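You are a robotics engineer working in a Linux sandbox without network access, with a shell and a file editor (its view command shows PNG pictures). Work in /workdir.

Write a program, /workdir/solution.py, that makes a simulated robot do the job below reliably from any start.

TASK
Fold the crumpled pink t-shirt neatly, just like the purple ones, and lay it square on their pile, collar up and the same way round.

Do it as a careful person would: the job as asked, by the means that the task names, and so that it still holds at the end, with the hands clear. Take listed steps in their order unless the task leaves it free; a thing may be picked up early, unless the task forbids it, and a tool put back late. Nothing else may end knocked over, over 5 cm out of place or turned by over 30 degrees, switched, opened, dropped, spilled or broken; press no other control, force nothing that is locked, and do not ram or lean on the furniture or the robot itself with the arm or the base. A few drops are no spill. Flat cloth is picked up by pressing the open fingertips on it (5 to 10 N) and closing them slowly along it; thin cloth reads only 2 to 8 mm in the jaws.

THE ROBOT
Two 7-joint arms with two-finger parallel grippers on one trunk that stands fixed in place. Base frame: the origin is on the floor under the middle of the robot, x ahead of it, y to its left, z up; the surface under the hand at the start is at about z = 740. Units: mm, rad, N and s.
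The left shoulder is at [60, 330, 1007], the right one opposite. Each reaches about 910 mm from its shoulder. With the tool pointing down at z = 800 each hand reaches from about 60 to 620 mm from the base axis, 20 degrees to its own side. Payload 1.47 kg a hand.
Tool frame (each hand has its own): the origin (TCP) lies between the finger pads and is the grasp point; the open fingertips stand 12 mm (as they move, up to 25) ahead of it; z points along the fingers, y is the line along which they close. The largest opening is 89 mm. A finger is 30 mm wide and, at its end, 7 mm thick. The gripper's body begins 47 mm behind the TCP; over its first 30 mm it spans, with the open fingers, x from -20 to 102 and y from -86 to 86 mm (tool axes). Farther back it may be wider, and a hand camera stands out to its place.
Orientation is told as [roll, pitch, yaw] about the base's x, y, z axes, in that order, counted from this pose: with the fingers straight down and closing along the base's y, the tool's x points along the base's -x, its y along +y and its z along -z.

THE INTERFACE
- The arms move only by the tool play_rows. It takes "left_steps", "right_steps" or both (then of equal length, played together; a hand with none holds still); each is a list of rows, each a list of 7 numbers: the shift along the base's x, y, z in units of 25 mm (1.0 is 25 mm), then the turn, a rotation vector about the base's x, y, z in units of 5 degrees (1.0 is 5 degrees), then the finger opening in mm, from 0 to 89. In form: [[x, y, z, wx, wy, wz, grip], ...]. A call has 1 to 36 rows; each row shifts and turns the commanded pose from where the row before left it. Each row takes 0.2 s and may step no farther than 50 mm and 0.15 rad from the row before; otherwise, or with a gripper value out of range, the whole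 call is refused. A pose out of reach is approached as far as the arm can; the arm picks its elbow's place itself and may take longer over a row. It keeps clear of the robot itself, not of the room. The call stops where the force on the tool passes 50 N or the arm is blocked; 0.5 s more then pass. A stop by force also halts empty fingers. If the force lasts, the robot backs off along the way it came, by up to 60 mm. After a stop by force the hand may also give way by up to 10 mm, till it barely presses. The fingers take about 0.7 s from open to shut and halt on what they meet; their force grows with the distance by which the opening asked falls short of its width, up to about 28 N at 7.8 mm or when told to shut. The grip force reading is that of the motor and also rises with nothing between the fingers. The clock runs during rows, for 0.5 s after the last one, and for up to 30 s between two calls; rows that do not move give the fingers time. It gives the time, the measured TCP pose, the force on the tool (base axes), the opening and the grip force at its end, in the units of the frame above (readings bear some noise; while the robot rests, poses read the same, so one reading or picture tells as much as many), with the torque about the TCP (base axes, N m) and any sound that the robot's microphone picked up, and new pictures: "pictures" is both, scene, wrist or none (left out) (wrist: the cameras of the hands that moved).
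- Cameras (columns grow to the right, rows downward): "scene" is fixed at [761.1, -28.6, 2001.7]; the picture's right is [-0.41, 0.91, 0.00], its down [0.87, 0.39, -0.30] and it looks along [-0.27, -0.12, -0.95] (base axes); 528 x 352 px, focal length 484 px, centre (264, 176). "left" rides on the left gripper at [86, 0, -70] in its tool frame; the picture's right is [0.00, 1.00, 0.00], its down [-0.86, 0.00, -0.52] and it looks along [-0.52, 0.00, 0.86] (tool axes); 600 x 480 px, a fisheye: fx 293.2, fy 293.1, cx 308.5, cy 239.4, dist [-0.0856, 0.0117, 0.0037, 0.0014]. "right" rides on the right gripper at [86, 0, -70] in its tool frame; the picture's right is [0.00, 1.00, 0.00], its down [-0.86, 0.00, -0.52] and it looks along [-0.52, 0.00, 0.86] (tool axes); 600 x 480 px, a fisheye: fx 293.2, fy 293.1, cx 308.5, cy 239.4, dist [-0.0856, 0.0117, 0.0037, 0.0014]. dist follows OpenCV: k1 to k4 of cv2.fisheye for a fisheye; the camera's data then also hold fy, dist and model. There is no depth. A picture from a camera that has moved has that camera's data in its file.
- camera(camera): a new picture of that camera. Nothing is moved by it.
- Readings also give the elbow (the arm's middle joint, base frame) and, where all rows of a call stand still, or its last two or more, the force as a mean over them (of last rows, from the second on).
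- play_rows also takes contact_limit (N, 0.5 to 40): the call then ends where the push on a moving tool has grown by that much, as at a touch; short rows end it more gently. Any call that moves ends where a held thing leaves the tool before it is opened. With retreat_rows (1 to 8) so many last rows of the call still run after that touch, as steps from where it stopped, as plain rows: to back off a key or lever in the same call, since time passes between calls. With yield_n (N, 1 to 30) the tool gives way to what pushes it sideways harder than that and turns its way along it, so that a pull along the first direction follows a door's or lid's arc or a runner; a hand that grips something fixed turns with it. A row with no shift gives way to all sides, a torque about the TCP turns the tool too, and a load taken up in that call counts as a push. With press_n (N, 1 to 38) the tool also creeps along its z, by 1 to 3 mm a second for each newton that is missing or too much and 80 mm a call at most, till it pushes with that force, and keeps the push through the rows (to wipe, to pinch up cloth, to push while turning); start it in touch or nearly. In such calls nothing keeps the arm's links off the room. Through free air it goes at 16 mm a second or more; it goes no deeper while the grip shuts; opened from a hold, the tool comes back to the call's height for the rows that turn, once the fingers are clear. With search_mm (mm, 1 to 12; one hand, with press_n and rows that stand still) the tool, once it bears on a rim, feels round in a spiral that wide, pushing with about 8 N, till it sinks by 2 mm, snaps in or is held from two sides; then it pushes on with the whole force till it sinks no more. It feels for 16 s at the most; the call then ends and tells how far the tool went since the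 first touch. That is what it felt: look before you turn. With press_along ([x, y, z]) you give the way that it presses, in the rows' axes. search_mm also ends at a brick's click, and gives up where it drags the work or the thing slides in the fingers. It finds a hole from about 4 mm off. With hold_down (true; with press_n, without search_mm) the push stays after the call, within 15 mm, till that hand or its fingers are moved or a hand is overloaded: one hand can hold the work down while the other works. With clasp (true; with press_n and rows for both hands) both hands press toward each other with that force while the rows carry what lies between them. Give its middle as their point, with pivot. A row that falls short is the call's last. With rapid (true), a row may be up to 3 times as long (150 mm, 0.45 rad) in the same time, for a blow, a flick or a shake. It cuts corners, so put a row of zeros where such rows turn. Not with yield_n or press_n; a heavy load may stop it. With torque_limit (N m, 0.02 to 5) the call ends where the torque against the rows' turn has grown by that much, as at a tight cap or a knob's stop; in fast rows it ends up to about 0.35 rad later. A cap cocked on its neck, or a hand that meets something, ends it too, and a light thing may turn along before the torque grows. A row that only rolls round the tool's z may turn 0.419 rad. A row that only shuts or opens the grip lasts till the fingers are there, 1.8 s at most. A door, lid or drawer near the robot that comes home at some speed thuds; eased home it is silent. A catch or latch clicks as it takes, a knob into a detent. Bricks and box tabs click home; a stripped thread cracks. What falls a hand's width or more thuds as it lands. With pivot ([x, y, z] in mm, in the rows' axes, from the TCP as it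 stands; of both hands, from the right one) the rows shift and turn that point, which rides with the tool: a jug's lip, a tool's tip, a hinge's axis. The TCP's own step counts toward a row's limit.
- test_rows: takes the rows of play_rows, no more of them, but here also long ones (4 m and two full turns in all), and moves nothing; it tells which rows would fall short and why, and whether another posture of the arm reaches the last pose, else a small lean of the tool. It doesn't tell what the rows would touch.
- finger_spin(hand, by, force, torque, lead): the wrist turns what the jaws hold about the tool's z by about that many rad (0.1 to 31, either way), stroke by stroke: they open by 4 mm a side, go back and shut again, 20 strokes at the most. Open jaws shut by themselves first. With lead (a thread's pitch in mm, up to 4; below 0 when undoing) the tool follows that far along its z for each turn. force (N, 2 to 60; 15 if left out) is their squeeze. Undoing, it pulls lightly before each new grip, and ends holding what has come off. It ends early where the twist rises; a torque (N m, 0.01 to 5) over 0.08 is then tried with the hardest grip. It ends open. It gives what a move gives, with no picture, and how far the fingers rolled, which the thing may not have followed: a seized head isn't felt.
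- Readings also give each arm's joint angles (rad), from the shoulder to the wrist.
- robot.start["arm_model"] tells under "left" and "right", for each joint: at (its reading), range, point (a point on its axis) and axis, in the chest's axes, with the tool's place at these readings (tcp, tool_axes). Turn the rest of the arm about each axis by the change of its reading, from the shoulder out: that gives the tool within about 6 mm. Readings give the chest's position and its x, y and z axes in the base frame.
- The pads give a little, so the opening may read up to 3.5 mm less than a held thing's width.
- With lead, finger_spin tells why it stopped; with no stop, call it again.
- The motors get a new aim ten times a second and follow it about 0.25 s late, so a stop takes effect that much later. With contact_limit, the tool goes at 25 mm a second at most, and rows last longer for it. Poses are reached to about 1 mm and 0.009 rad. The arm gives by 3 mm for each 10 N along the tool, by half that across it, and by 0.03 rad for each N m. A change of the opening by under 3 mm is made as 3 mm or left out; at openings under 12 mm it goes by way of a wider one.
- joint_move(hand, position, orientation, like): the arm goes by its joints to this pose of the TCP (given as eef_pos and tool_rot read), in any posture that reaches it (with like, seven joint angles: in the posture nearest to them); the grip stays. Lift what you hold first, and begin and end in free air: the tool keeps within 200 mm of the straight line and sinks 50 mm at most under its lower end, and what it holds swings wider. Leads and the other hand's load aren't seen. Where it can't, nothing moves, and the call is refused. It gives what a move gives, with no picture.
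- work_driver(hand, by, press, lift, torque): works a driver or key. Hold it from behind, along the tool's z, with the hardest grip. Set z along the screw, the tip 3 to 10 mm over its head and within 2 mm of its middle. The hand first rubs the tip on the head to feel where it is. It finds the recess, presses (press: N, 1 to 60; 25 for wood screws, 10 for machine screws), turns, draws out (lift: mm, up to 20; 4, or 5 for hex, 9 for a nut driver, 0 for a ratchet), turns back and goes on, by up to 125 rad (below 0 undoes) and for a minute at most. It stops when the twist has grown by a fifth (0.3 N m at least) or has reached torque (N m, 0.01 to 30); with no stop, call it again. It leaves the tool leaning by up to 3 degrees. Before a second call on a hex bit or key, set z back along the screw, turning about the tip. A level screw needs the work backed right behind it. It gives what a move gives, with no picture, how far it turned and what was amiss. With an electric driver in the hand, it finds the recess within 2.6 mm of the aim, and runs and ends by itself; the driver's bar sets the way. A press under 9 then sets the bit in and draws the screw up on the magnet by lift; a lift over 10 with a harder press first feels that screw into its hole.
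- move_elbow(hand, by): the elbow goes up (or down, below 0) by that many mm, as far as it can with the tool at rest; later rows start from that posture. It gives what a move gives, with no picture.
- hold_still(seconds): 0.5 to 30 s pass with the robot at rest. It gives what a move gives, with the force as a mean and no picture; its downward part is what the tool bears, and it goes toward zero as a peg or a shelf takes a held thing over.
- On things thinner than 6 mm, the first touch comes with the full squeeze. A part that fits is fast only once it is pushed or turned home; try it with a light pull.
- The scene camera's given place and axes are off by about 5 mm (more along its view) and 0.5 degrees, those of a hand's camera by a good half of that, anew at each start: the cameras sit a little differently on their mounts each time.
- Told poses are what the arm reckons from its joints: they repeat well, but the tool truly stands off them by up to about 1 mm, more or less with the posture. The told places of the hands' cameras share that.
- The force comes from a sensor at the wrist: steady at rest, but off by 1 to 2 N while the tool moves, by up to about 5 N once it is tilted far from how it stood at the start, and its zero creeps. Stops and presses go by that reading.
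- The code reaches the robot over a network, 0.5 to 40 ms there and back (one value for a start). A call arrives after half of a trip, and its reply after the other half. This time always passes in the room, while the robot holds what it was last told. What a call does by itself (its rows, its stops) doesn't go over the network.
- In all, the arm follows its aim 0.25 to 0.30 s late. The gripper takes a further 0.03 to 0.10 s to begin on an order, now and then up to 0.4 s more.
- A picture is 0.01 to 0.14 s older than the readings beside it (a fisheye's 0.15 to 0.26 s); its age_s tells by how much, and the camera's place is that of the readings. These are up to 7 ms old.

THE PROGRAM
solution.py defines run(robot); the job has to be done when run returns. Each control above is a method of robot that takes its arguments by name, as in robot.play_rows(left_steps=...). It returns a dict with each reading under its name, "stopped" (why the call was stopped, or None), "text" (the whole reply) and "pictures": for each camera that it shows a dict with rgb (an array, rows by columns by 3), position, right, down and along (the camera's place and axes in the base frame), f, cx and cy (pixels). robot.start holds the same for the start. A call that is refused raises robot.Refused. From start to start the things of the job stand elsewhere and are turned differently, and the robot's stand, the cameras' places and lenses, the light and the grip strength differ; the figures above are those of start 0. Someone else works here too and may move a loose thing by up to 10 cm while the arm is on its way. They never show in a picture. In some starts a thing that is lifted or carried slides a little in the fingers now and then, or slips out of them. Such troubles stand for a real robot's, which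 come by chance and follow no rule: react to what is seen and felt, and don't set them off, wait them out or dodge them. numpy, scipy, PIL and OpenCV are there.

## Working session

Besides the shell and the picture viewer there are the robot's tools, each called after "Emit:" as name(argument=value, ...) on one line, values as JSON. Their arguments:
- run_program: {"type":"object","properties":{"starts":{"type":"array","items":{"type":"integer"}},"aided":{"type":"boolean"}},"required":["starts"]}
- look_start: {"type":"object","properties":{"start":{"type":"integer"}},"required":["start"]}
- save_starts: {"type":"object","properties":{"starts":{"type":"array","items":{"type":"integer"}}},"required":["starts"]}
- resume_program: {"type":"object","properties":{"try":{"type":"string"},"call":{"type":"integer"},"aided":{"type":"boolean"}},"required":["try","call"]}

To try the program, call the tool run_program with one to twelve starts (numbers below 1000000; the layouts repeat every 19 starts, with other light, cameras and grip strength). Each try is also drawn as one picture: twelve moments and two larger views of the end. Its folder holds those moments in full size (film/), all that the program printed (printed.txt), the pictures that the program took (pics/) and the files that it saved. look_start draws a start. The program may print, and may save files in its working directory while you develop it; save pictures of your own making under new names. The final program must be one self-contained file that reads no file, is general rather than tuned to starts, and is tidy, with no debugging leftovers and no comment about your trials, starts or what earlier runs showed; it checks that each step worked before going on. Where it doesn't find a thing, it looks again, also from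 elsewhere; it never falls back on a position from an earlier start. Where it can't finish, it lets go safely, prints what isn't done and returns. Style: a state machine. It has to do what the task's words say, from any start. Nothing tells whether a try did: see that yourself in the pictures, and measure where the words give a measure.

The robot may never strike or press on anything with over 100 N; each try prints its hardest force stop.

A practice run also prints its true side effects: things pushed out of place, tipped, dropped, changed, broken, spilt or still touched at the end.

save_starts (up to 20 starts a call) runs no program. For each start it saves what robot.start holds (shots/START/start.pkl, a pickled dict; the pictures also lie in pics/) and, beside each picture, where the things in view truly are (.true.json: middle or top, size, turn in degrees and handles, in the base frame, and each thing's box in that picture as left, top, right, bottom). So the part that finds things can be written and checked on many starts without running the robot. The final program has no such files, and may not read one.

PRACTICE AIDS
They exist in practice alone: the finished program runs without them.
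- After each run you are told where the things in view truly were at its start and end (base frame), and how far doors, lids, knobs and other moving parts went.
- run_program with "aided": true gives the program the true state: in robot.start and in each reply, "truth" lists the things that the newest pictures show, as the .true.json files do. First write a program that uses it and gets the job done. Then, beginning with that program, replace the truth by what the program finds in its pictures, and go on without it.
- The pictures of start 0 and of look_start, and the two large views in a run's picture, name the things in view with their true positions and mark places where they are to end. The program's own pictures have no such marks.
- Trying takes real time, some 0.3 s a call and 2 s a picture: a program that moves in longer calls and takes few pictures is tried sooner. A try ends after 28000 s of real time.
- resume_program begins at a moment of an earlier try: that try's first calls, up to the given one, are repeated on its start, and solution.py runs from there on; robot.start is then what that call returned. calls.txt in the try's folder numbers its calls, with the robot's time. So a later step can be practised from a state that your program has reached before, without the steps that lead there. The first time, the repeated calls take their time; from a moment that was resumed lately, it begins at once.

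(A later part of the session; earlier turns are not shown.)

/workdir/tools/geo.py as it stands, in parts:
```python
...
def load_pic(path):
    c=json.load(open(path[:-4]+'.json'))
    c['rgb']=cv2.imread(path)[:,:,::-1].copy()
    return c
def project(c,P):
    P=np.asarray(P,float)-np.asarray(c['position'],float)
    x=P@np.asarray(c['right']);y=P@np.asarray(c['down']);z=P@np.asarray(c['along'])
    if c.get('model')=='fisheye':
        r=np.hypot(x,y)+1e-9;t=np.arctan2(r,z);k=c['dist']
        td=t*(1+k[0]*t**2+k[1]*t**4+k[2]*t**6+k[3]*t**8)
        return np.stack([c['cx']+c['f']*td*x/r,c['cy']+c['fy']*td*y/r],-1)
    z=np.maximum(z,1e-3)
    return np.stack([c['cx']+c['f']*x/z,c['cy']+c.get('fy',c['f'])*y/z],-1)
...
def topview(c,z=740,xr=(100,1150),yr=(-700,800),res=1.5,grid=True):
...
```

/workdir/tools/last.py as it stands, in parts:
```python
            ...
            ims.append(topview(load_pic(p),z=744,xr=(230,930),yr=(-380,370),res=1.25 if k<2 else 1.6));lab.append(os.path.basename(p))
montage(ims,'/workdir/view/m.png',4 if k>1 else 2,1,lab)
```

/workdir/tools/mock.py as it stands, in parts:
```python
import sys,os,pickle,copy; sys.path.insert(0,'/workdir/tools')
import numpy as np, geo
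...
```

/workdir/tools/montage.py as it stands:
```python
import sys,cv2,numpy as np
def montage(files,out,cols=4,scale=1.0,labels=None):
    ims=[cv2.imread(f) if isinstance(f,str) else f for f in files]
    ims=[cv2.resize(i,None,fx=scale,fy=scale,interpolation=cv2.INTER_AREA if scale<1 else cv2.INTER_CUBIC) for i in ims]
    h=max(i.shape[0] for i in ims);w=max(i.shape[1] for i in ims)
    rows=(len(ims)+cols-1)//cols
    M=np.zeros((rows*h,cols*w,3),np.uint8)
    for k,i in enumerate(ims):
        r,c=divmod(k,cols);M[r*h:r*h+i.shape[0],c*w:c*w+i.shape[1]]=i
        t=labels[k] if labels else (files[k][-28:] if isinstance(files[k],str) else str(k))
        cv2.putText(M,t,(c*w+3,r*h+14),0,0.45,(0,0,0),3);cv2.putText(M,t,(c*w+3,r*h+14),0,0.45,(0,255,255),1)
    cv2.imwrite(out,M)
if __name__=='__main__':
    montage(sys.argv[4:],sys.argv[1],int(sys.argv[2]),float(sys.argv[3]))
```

```bash
cd /workdir; cat > tools/looks.py <<'EOF'
"""looks.py 'runs/020*' res [first last] : one row per run, top views of its two-hand looks"""
import sys,glob,os; sys.path.insert(0,'/workdir/tools')
import geo,numpy as np,cv2
from montage import montage
def looks(r):
    out=[]
    for f in sorted(glob.glob(r+'/pics/*_left.png')):
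        g=f.replace('left','right')
        if os.path.exists(g):
            cams=[geo.load_pic(f),geo.load_pic(g)]
            if cams[0]['right'][1]<-0.95 and cams[1]['right'][1]<-0.95 and cams[0]['position'][2]>1100: out.append((os.path.basename(f)[:3],cams))
    return out
def tv(cams,xr,yr,res,z=745):
    a,b=[geo.topview(c,z=z,xr=xr,yr=yr,res=res,grid=i==0) for i,c in enumerate(cams)]
    return a
if __name__=='__main__':
    runs=[r for p in sys.argv[1].split(',') for r in sorted(glob.glob(p),key=lambda r:(r.split('_')[0],int(r.split('start')[1])))]
    res=float(sys.argv[2]);sl=slice(*[int(v) if v!='-' else None for v in sys.argv[3:5]]) if len(sys.argv)>3 else slice(2,None)
    xr=eval(os.environ.get('XR','(230,800)'));yr=eval(os.environ.get('YR','(-300,380)'));cols=int(os.environ.get('COLS',0))
    rows=[[(r.split('/')[-1][4:].replace('start','s')+' '+n,tv(c,xr,yr,res)) for n,c in looks(r)[sl]] for r in runs]
    if cols: items=[x for r in rows for x in r]
    else:
        cols=max(map(len,rows));items=[x for r in rows for x in r+[('',np.zeros((8,8,3),np.uint8))]*(cols-len(r))]
        cols*=int(os.environ.get('PER',1))
    montage([i for _,i in items],'/workdir/view/m.png',cols,1,[l for l,_ in items])
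EOF
XR="(300,720)" PER=2 python tools/looks.py 'runs/020*' 2.9; cut -c1-250 runs/020_start0/log.txt | head -30
```

```text
== get_ready
#1 t=5.2 n=23 dt=5.2 real=6  L[481,200,1150,180,0,0] F[-0.4,0.0,-0.2] w88.8 e[84,321,1304] q[0.2,-0.1,0.1,1.6,0.0,1.6,0.3]
#2 t=8.7 n=0 dt=3.5 real=5  R[520,-150,1100,180,0,0] F[0.1,-0.1,0.0] w88.8 e[126,-306,1296] q[0.3,0.1,0.1,1.6,-0.0,1.5,0.4]
#3 t=10.4 n=6 dt=1.7 real=6 PIC L[440,140,1220,180,12,0] F[-0.3,0.2,0.0] w88.8 e[39,326,1304] q[0.3,-0.2,0.2,1.6,-0.1,1.6,0.5] R[440,-140,1220,180,12,0] F[0.0,-0.1,0.2] w88.8 e[44,-333,1304] q[0.4,-0.2,0.1,1.6,-0.1,1.6,0.5]
    T [[641, -232, 741], [646, -167, 741], [645, -100, 741], [695, -251, 741]] neck [658.0, -142.0, 779.0] open 0.19 top 851.0 corners [[566, -152, 742], [625, -280, 743], [748, -216, 789], [655, -82, 742]]
#4 t=12.4 n=6 dt=2.0 real=5 PIC L[590,140,1220,180,35,0] F[-0.2,0.2,-0.2] w88.8 e[82,315,1303] q[0.2,-0.1,0.2,1.7,-0.3,1.0,0.5] R[590,-140,1221,180,35,0] F[-0.2,0.0,0.8] w88.8 e[82,-318,1304] q[0.4,-0.1,0.1,1.7,-0.3,1.0,0.5]
    T [[641, -232, 741], [646, -167, 741], [645, -100, 741], [695, -251, 741]] neck [658.0, -142.0, 779.0] open 0.19 top 851.0 corners [[566, -152, 742], [625, -280, 743], [748, -216, 789], [655, -82, 742]]
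== grab_heap
#5 t=15.3 n=7 dt=2.9 real=4  L[430,430,1200,180,35,0] F[-0.4,-0.1,-0.2] w88.8 e[-103,371,1253] q[0.2,-0.8,-0.3,2.2,-0.2,1.1,-0.1] R[661,-174,911,194,0,0] F[-0.4,0.1,-0.2] w50.0 e[255,-283,1227] q[0.2,0.6,0.0,1.4,-0.0,1.2,0.0]
#6 t=19.0 n=4 dt=3.7 real=63  R[660,-174,801,195,0,0] F[-0.2,0.2,0.0] w6.8 e[281,-277,1199] q[0.2,0.7,0.0,1.5,-0.0,0.9,0.0]
== lay_strip
#7 t=22.6 n=15 dt=3.6 real=51  R[489,-240,1290,180,3,1] F[-0.2,0.1,-0.7] w6.8 e[150,-312,1290] q[0.2,0.1,0.0,0.9,0.0,2.0,0.2]
#8 t=26.5 n=17 dt=3.9 real=53  R[490,281,787,225,8,11] F[-0.7,-0.5,1.1] w6.8 e[237,-113,1107] q[0.9,1.1,0.2,1.0,-0.2,0.8,0.3]
#9 t=28.3 n=6 dt=1.8 real=14  R[490,280,901,225,7,11] F[-0.9,-0.1,-1.2] w49.6 e[227,-122,1140] q[0.9,0.9,0.2,0.9,-0.2,1.1,0.2]
== survey
#10 t=31.4 n=13 dt=3.1 real=5 PIC L[469,190,1220,180,12,0] F[-0.3,0.1,-0.1] w88.8 e[47,328,1304] q[0.2,-0.2,0.1,1.6,-0.0,1.6,0.3] R[470,-90,1222,180,12,0] F[-0.3,0.1,0.2] w88.8 e[92,-308,1302] q[0.6,-0.0,0.0,1.4,-0.1,1.6,0.6]
    T [[549, -3, 750], [488, 81, 742], [469, 209, 741], [583, 172, 741]] neck [460.0, 298.0, 742.0] open 0.33 top 792.0 corners [[417, 303, 746], [417, 42, 742], [549, -3, 750], [540, 325, 762]]
== take_tip
#11 t=34.1 n=6 dt=2.7 real=2  L[431,429,1200,180,12,0] F[-0.4,0.5,-0.2] w88.8 e[-13,350,1295] q[0.1,-0.4,-0.3,1.8,-0.1,1.5,-0.2]
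#12 t=37.9 n=16 dt=3.8 real=8  R[536,19,772,290,0,0] F[-0.6,0.0,-0.1] w40.4 e[247,-216,1208] q[0.5,0.7,0.1,1.7,-0.1,0.8,-1.2]
#13 t=40.9 n=4 dt=3.0 real=45  R[538,20,767,290,0,0] F[-1.4,-0.8,6.3] w4.0 e[250,-215,1205] q[0.5,0.7,0.1,1.7,-0.1,0.8,-1.2]
== lay_strip
#14 t=45.6 n=21 dt=4.7 real=69  R[488,-242,1286,180,3,1] F[-0.6,0.3,-0.6] w3.6 e[144,-311,1292] q[0.3,0.1,-0.1,0.9,0.0,2.0,0.2]
#15 t=49.7 n=17 dt=4.1 real=61  R[490,280,785,225,7,11] F[-1.1,0.2,-0.2] w3.6 e[233,-109,1107] q[0.9,1.1,0.1,1.0,-0.1,0.8,0.2]
#16 t=51.6 n=6 dt=1.9 real=24  R[490,280,903,225,7,11] F[-0.9,0.2,0.3] w49.6 e[222,-119,1140] q[0.9,0.9,0.1,0.9,-0.1,1.1,0.2]
== survey
#17 t=55.5 n=13 dt=3.9 real=6 PIC L[468,191,1220,180,12,0] F[-0.4,0.3,0.0] w88.8 e[45,327,1304] q[0.2,-0.2,0.1,1.6,-0.0,1.6,0.3] R[469,-90,1220,180,12,0] F[-0.7,0.2,0.2] w88.8 e[90,-311,1303] q[0.6,-0.1,-0.0,1.4,-0.1,1.6,0.6]
    T [[463, 279, 751], [483, 63, 783], [552, -97, 744], [540, 8, 775]] neck [563.0, -64.0, 774.0] open 0.29 top 790.0 corners [[469, 292, 755], [486, -90, 752], [596, -60, 757], [538, 303, 758]]
== take_tip
#18 t=57.4 n=6 dt=1.9 real=2  L[430,431,1200,180,12,0] F[-0.2,-0.1,-0.1] w88.8 e[-14,348,1295] q[0.1,-0.4,-0.3,1.8,-0.1,1.5,-0.2]
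```

View /workdir/view/m.png

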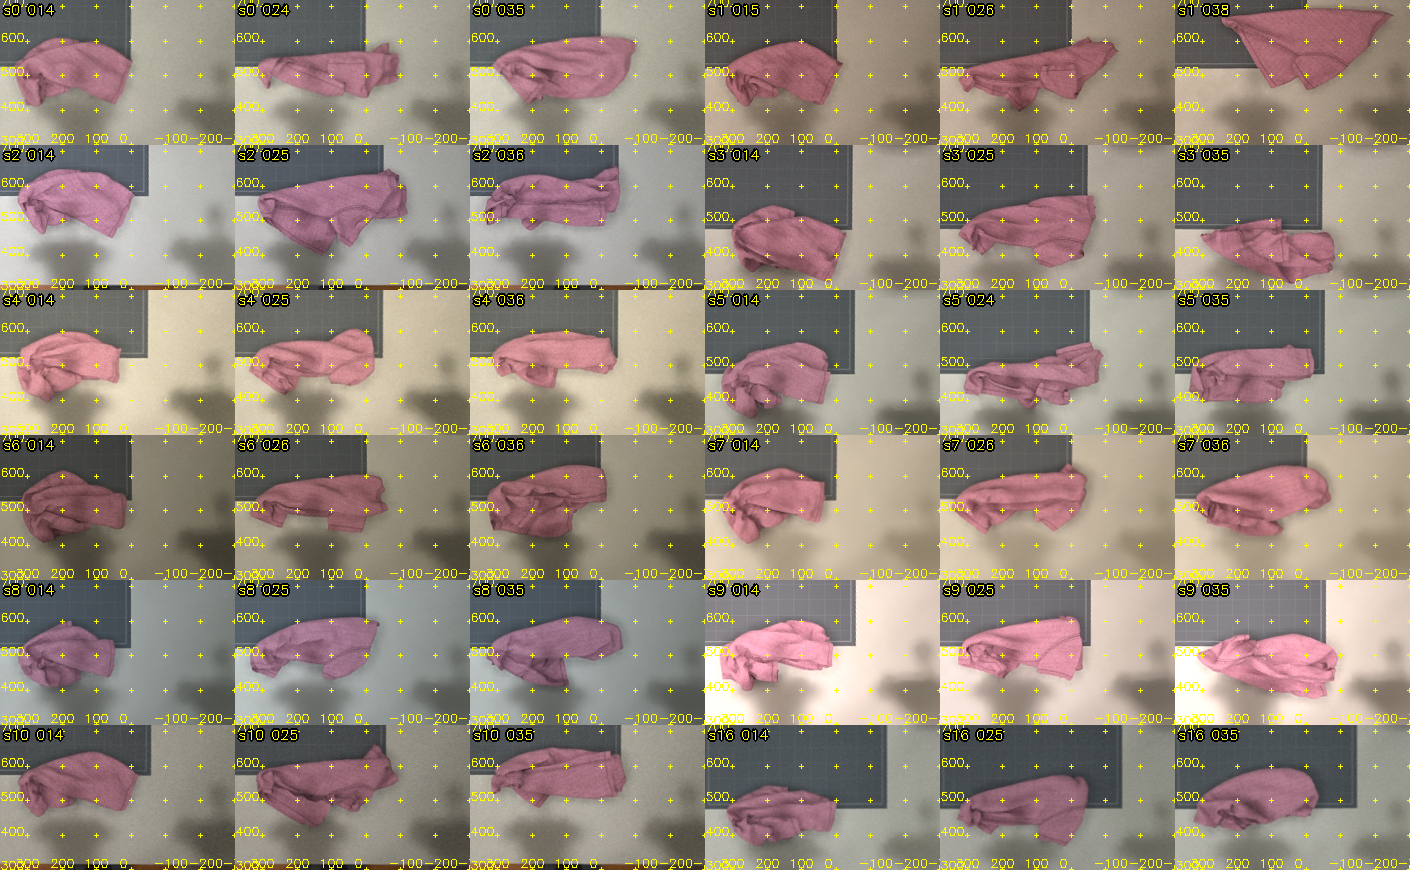

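View /workdir/runs/020_start4/film.png

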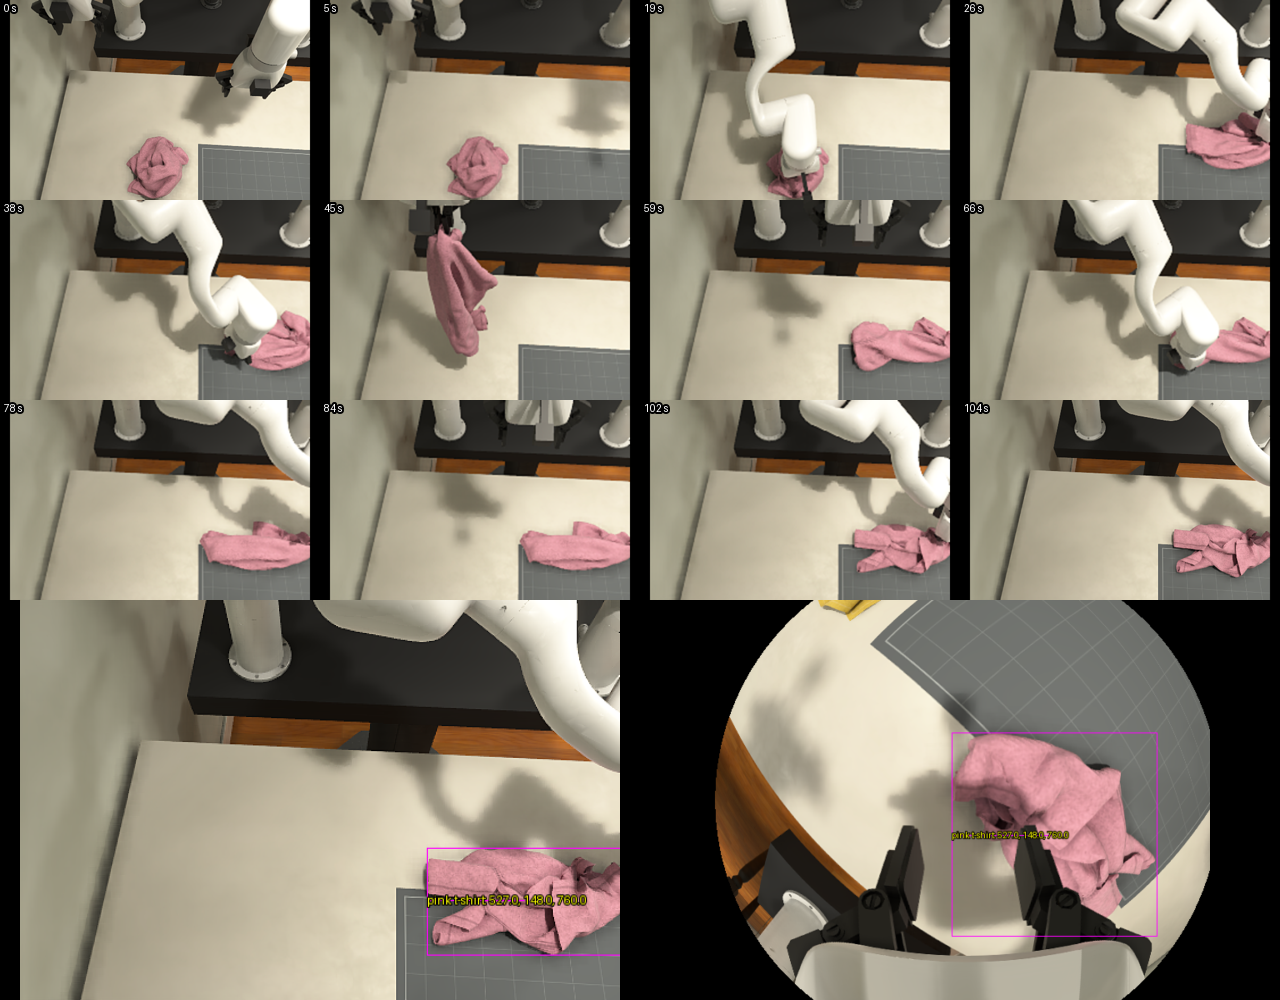

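```bash
cd /workdir; for s in 0 2 4 7 16; do echo s$s; grep -E '^    T|^#.*w[0-7]\.[0-9] ' runs/020_start$s/log.txt | cut -c1-135 | awk 'NR>2' | grep -vE 'n=(15|16|17|18|19|2[0-9]) '; done
```

```text
s0
#6 t=19.0 n=4 dt=3.7 real=63  R[660,-174,801,195,0,0] F[-0.2,0.2,0.0] w6.8 e[281,-277,1199] q[0.2,0.7,0.0,1.5,-0.0,0.9,0.0]
    T [[549, -3, 750], [488, 81, 742], [469, 209, 741], [583, 172, 741]] neck [460.0, 298.0, 742.0] open 0.33 top 792.0 corners [[417, 
#13 t=40.9 n=4 dt=3.0 real=45  R[538,20,767,290,0,0] F[-1.4,-0.8,6.3] w4.0 e[250,-215,1205] q[0.5,0.7,0.1,1.7,-0.1,0.8,-1.2]
    T [[463, 279, 751], [483, 63, 783], [552, -97, 744], [540, 8, 775]] neck [563.0, -64.0, 774.0] open 0.29 top 790.0 corners [[469, 2
#20 t=67.4 n=4 dt=6.1 real=106  R[546,-74,770,290,0,0] F[0.0,0.3,5.9] w3.6 e[231,-237,1232] q[0.5,0.5,-0.0,1.9,0.0,0.7,-1.5]
    T [[594, -82, 742], [508, -3, 745], [458, 192, 775], [464, 163, 741]] neck [509.0, 288.0, 774.0] open 0.41 top 788.0 corners [[417,
#27 t=92.1 n=4 dt=6.2 real=69  R[588,-80,767,116,0,0] F[-0.2,0.3,5.9] w6.4 e[244,-210,1208] q[0.6,0.7,-0.2,1.7,0.2,0.8,1.4]
s2
#6 t=18.8 n=4 dt=3.5 real=48  R[665,-156,802,196,0,0] F[0.2,-0.2,0.5] w7.2 e[291,-290,1190] q[0.1,0.7,0.2,1.5,-0.2,0.9,0.1]
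    T [[583, -4, 742], [520, 80, 741], [516, 203, 741], [620, 161, 741]] neck [508.0, 290.0, 749.0] open 0.31 top 798.0 corners [[453, 
#13 t=41.3 n=4 dt=2.7 real=32  R[570,15,768,284,0,0] F[-0.6,-0.2,5.5] w5.1 e[280,-236,1185] q[0.3,0.8,0.3,1.6,-0.3,0.8,-1.1]
    T [[516, 264, 759], [405, 130, 741], [592, -114, 741], [437, 40, 753]] neck [638.0, -73.0, 745.0] open 0.44 top 780.0 corners [[444
#20 t=64.1 n=4 dt=2.7 real=42  R[586,-94,772,288,1,0] F[0.9,0.7,5.7] w3.9 e[261,-267,1217] q[0.3,0.6,0.2,1.8,-0.2,0.7,-1.4]
    T [[665, -35, 742], [550, -4, 767], [513, 282, 766], [480, 215, 745]] neck [575.0, 243.0, 781.0] open 0.34 top 797.0 corners [[493,
#27 t=87.9 n=4 dt=2.4 real=27  R[636,-34,768,141,0,0] F[-0.7,0.0,6.1] w4.8 e[285,-215,1164] q[0.5,0.8,0.0,1.4,-0.0,0.9,1.2]
s4
#6 t=18.6 n=4 dt=3.5 real=47  R[625,-174,802,195,0,0] F[0.3,0.2,0.1] w7.2 e[262,-292,1222] q[0.2,0.6,0.1,1.7,-0.1,0.8,0.1]
    T [[556, 68, 742], [492, 67, 746], [462, 168, 749], [577, 191, 741]] neck [435.0, 289.0, 754.0] open 0.29 top 793.0 corners [[419, 
#13 t=40.4 n=4 dt=2.2 real=24  R[540,53,771,299,0,0] F[0.9,0.6,5.6] w7.6 e[267,-217,1188] q[0.4,0.7,0.3,1.6,-0.3,0.8,-1.3]
    T [[506, 289, 753], [422, 233, 757], [471, 49, 742], [469, 35, 747]] neck [572.0, 24.0, 743.0] open 0.3 top 802.0 corners [[451, 29
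#20 t=66.0 n=4 dt=2.5 real=44  R[574,12,769,301,0,0] F[0.5,-0.2,5.5] w5.2 e[271,-224,1188] q[0.4,0.7,0.2,1.6,-0.2,0.8,-1.4]
    T [[578, 9, 742], [542, 11, 741], [442, 148, 741], [510, 228, 741]] neck [510.0, 225.0, 757.0] open 0.28 top 806.0 corners [[476, 2
#27 t=93.1 n=4 dt=6.2 real=79  R[527,-22,770,268,1,0] F[0.1,0.5,5.3] w6.0 e[231,-227,1227] q[0.5,0.6,0.1,1.9,-0.0,0.7,-0.9]
s7
#6 t=18.7 n=4 dt=3.5 real=48  R[640,-94,801,202,0,0] F[-0.1,-0.6,1.1] w7.6 e[285,-269,1193] q[0.2,0.7,0.2,1.5,-0.2,0.9,0.1]
    T [[572, 75, 741], [505, 75, 743], [475, 160, 741], [564, 187, 741]] neck [438.0, 276.0, 745.0] open 0.29 top 796.0 corners [[398, 
#13 t=44.3 n=4 dt=6.2 real=89  R[568,57,772,306,1,0] F[0.0,-0.3,5.9] w7.1 e[282,-216,1169] q[0.4,0.8,0.3,1.5,-0.3,0.9,-1.4]
    T [[508, 290, 745], [430, 254, 747], [544, 61, 741], [460, 44, 741]] neck [614.0, -11.0, 750.0] open 0.33 top 802.0 corners [[438, 
#20 t=66.6 n=4 dt=2.5 real=44  R[587,-22,770,287,0,0] F[-0.2,0.3,5.1] w4.4 e[274,-238,1193] q[0.4,0.7,0.2,1.6,-0.2,0.8,-1.2]
    T [[529, 25, 741], [533, -64, 742], [434, 80, 757], [460, 226, 751]] neck [512.0, 269.0, 775.0] open 0.36 top 794.0 corners [[462, 
#27 t=87.8 n=4 dt=2.6 real=33  R[546,-48,770,253,0,0] F[-0.2,-0.7,5.8] w4.8 e[240,-238,1225] q[0.5,0.6,0.1,1.9,-0.1,0.7,-0.7]
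s16
#6 t=17.3 n=4 dt=2.7 real=36  R[596,-350,803,178,0,0] F[0.0,0.1,0.1] w6.9 e[232,-318,1249] q[0.1,0.4,-0.2,2.0,0.1,0.7,-0.1]
    T [[488, 10, 742], [436, 41, 747], [405, 111, 768], [514, 153, 748]] neck [399.0, 262.0, 744.0] open 0.26 top 799.0 corners [[399, 
#13 t=40.8 n=4 dt=2.6 real=29  R[484,22,772,299,0,0] F[-0.3,-0.6,5.9] w5.0 e[212,-209,1232] q[0.7,0.5,0.0,1.9,-0.0,0.7,-1.4]
    T [[433, 258, 754], [403, 242, 742], [505, 56, 741], [382, 10, 741]] neck [531.0, -19.0, 742.0] open 0.34 top 795.0 corners [[367, 
#20 t=64.3 n=4 dt=2.3 real=38  R[538,-25,772,298,0,0] F[-0.5,-0.1,6.2] w6.3 e[225,-207,1222] q[0.7,0.6,-0.1,1.8,0.1,0.7,-1.6]
    T [[451, 57, 743], [475, -15, 741], [458, 184, 741], [439, 221, 741]] neck [458.0, 247.0, 775.0] open 0.31 top 810.0 corners [[440,
#27 t=88.4 n=4 dt=2.6 real=39  R[536,-10,770,291,0,0] F[0.5,-0.1,6.2] w5.0 e[216,-187,1217] q[0.8,0.6,-0.2,1.8,0.2,0.7,-1.5]
```

```bash
cd /workdir; cat > /tmp/v.py <<'EOF'
import sys,glob,re; sys.path.insert(0,'/workdir/tools')
from looks import *
ims=[];lab=[]
k=int(sys.argv[2])
for s in sys.argv[3:]:
    r=f'/workdir/runs/{sys.argv[1]}_start{s}';L=looks(r);T=[l for l in open(r+'/log.txt') if l.startswith('    T')]
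    n,c=L[k];res=1.0;xr=(350,690);yr=(-220,340)
    im=geo.topview(c[1],z=750,xr=xr,yr=yr,res=res);im=np.clip(im*(150/np.percentile(im,80)),0,255).astype(np.uint8)
    m=re.match(r'    T (.*) neck (.*) open',T[k]);P=eval(m[1])+[eval(m[2])]
    for p,t in zip(P,'HhSsN'): cv2.putText(im,t,(int((yr[1]-p[1])/res)-4,int((xr[1]-p[0])/res)+4),0,0.5,(0,255,0),1)
    ims.append(im);lab.append(f's{s} {n}')
montage(ims,'/workdir/view/m.png',3,1,lab)
EOF
python /tmp/v.py 020 3 0 1 2 3 4 5 6 7 8 9 10 16
```

```text
(no output)
```

View /workdir/view/m.png

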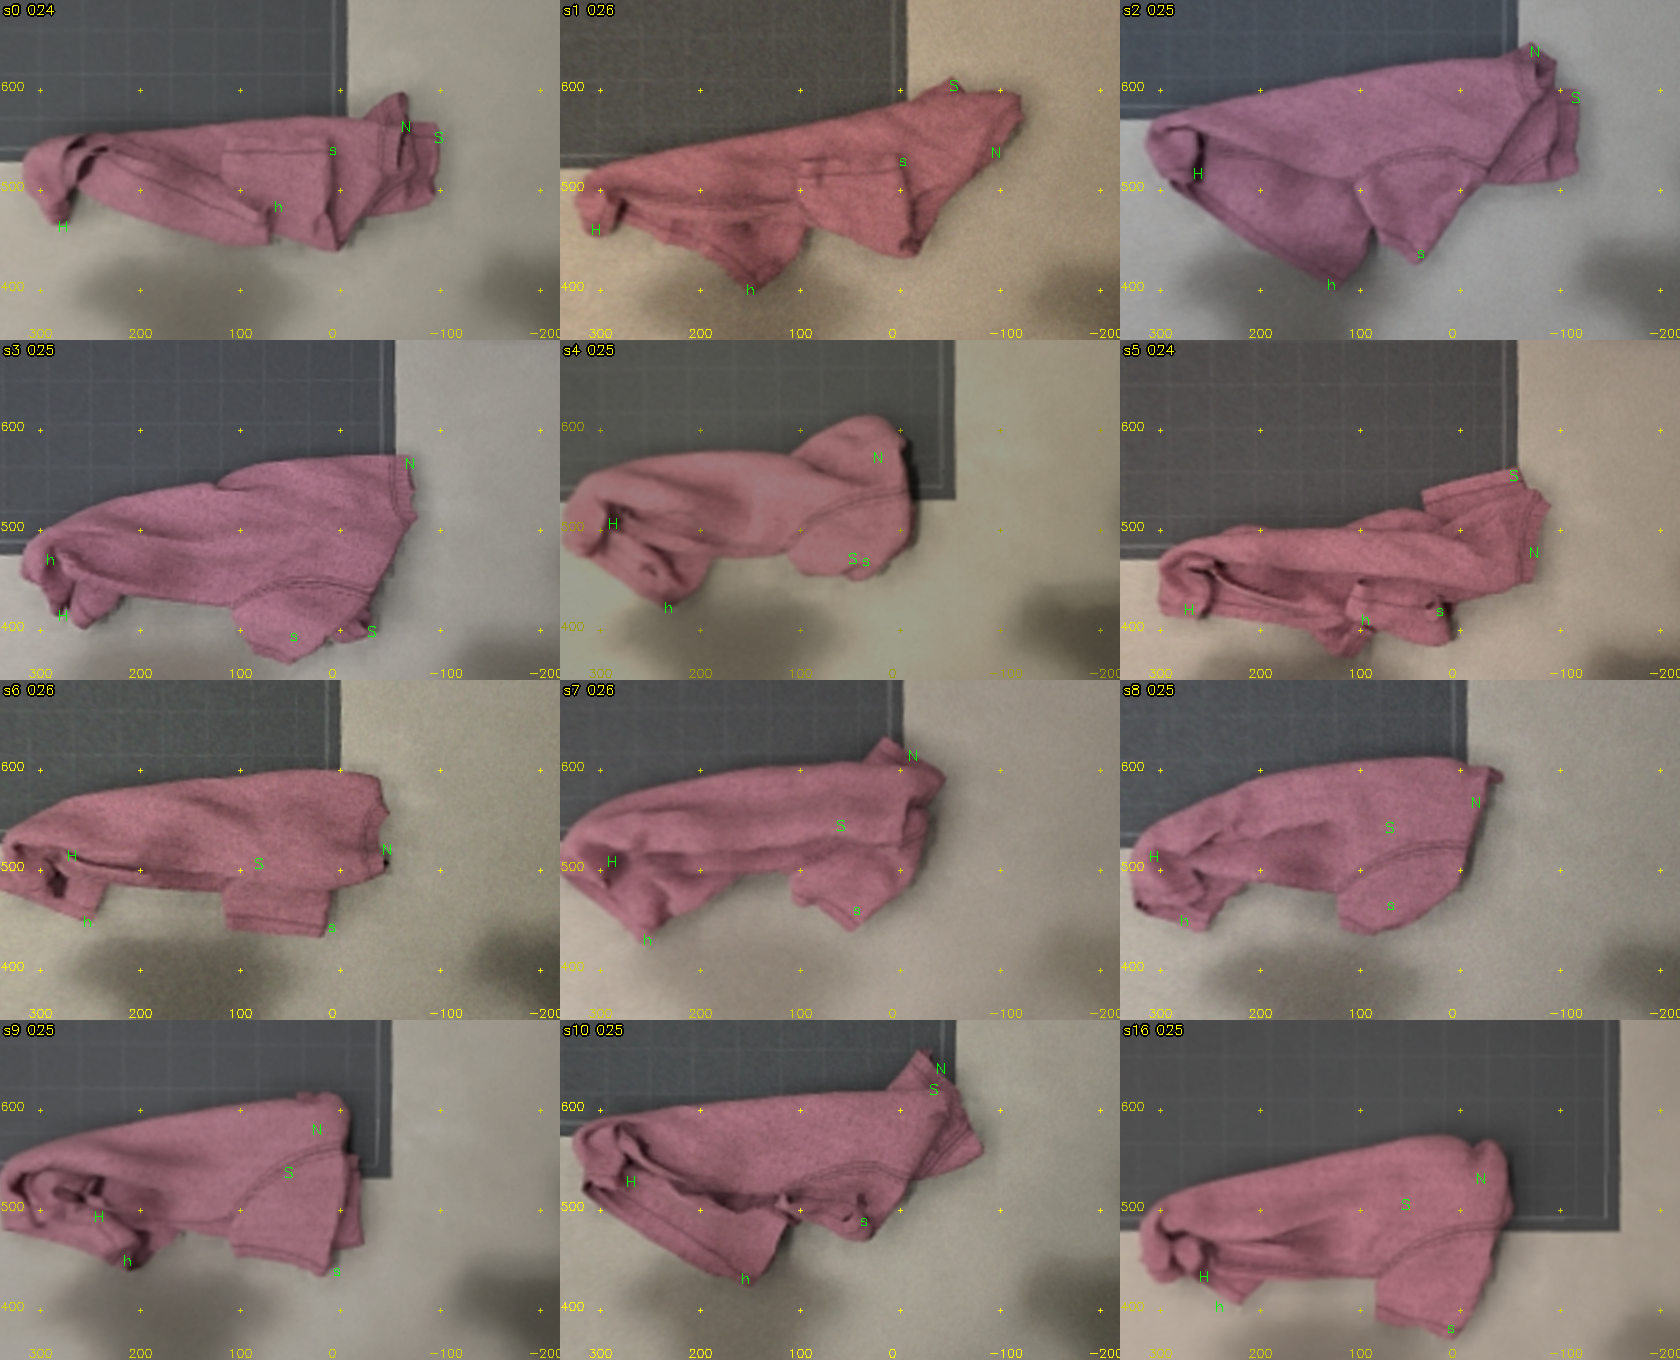

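```bash
cd /workdir; sed -i 's/xr=(350,690);yr=(-220,340)/xr=eval(os.environ.get("XR","(350,690)"));yr=eval(os.environ.get("YR","(-220,340)"))/; s/res=1.0;/res=float(os.environ.get("RES",1));/; s/,3,1,lab/,int(os.environ.get("COLS",3)),1,lab/' /tmp/v.py; cp /tmp/v.py tools/close.py; XR="(320,660)" YR="(-60,340)" COLS=4 python tools/close.py 020 2 0 1 2 3 4 5 6 7 8 9 10 16; cp view/m.png view/m1.png; python - <<'EOF'
import sys; sys.path.insert(0,'/workdir/tools')
from looks import *
L=looks('/workdir/runs/020_start1');a=geo.topview(L[4][1][0],z=746,xr=(400,740),yr=(-280,300),res=0.8)
L=looks('/workdir/runs/020_start2');b=geo.topview(L[1][1][1],z=790,xr=(520,820),yr=(-320,-20),res=0.7)
montage([a,b],'/workdir/view/m.png',2,1)
EOF
```

```text
(no output)
```

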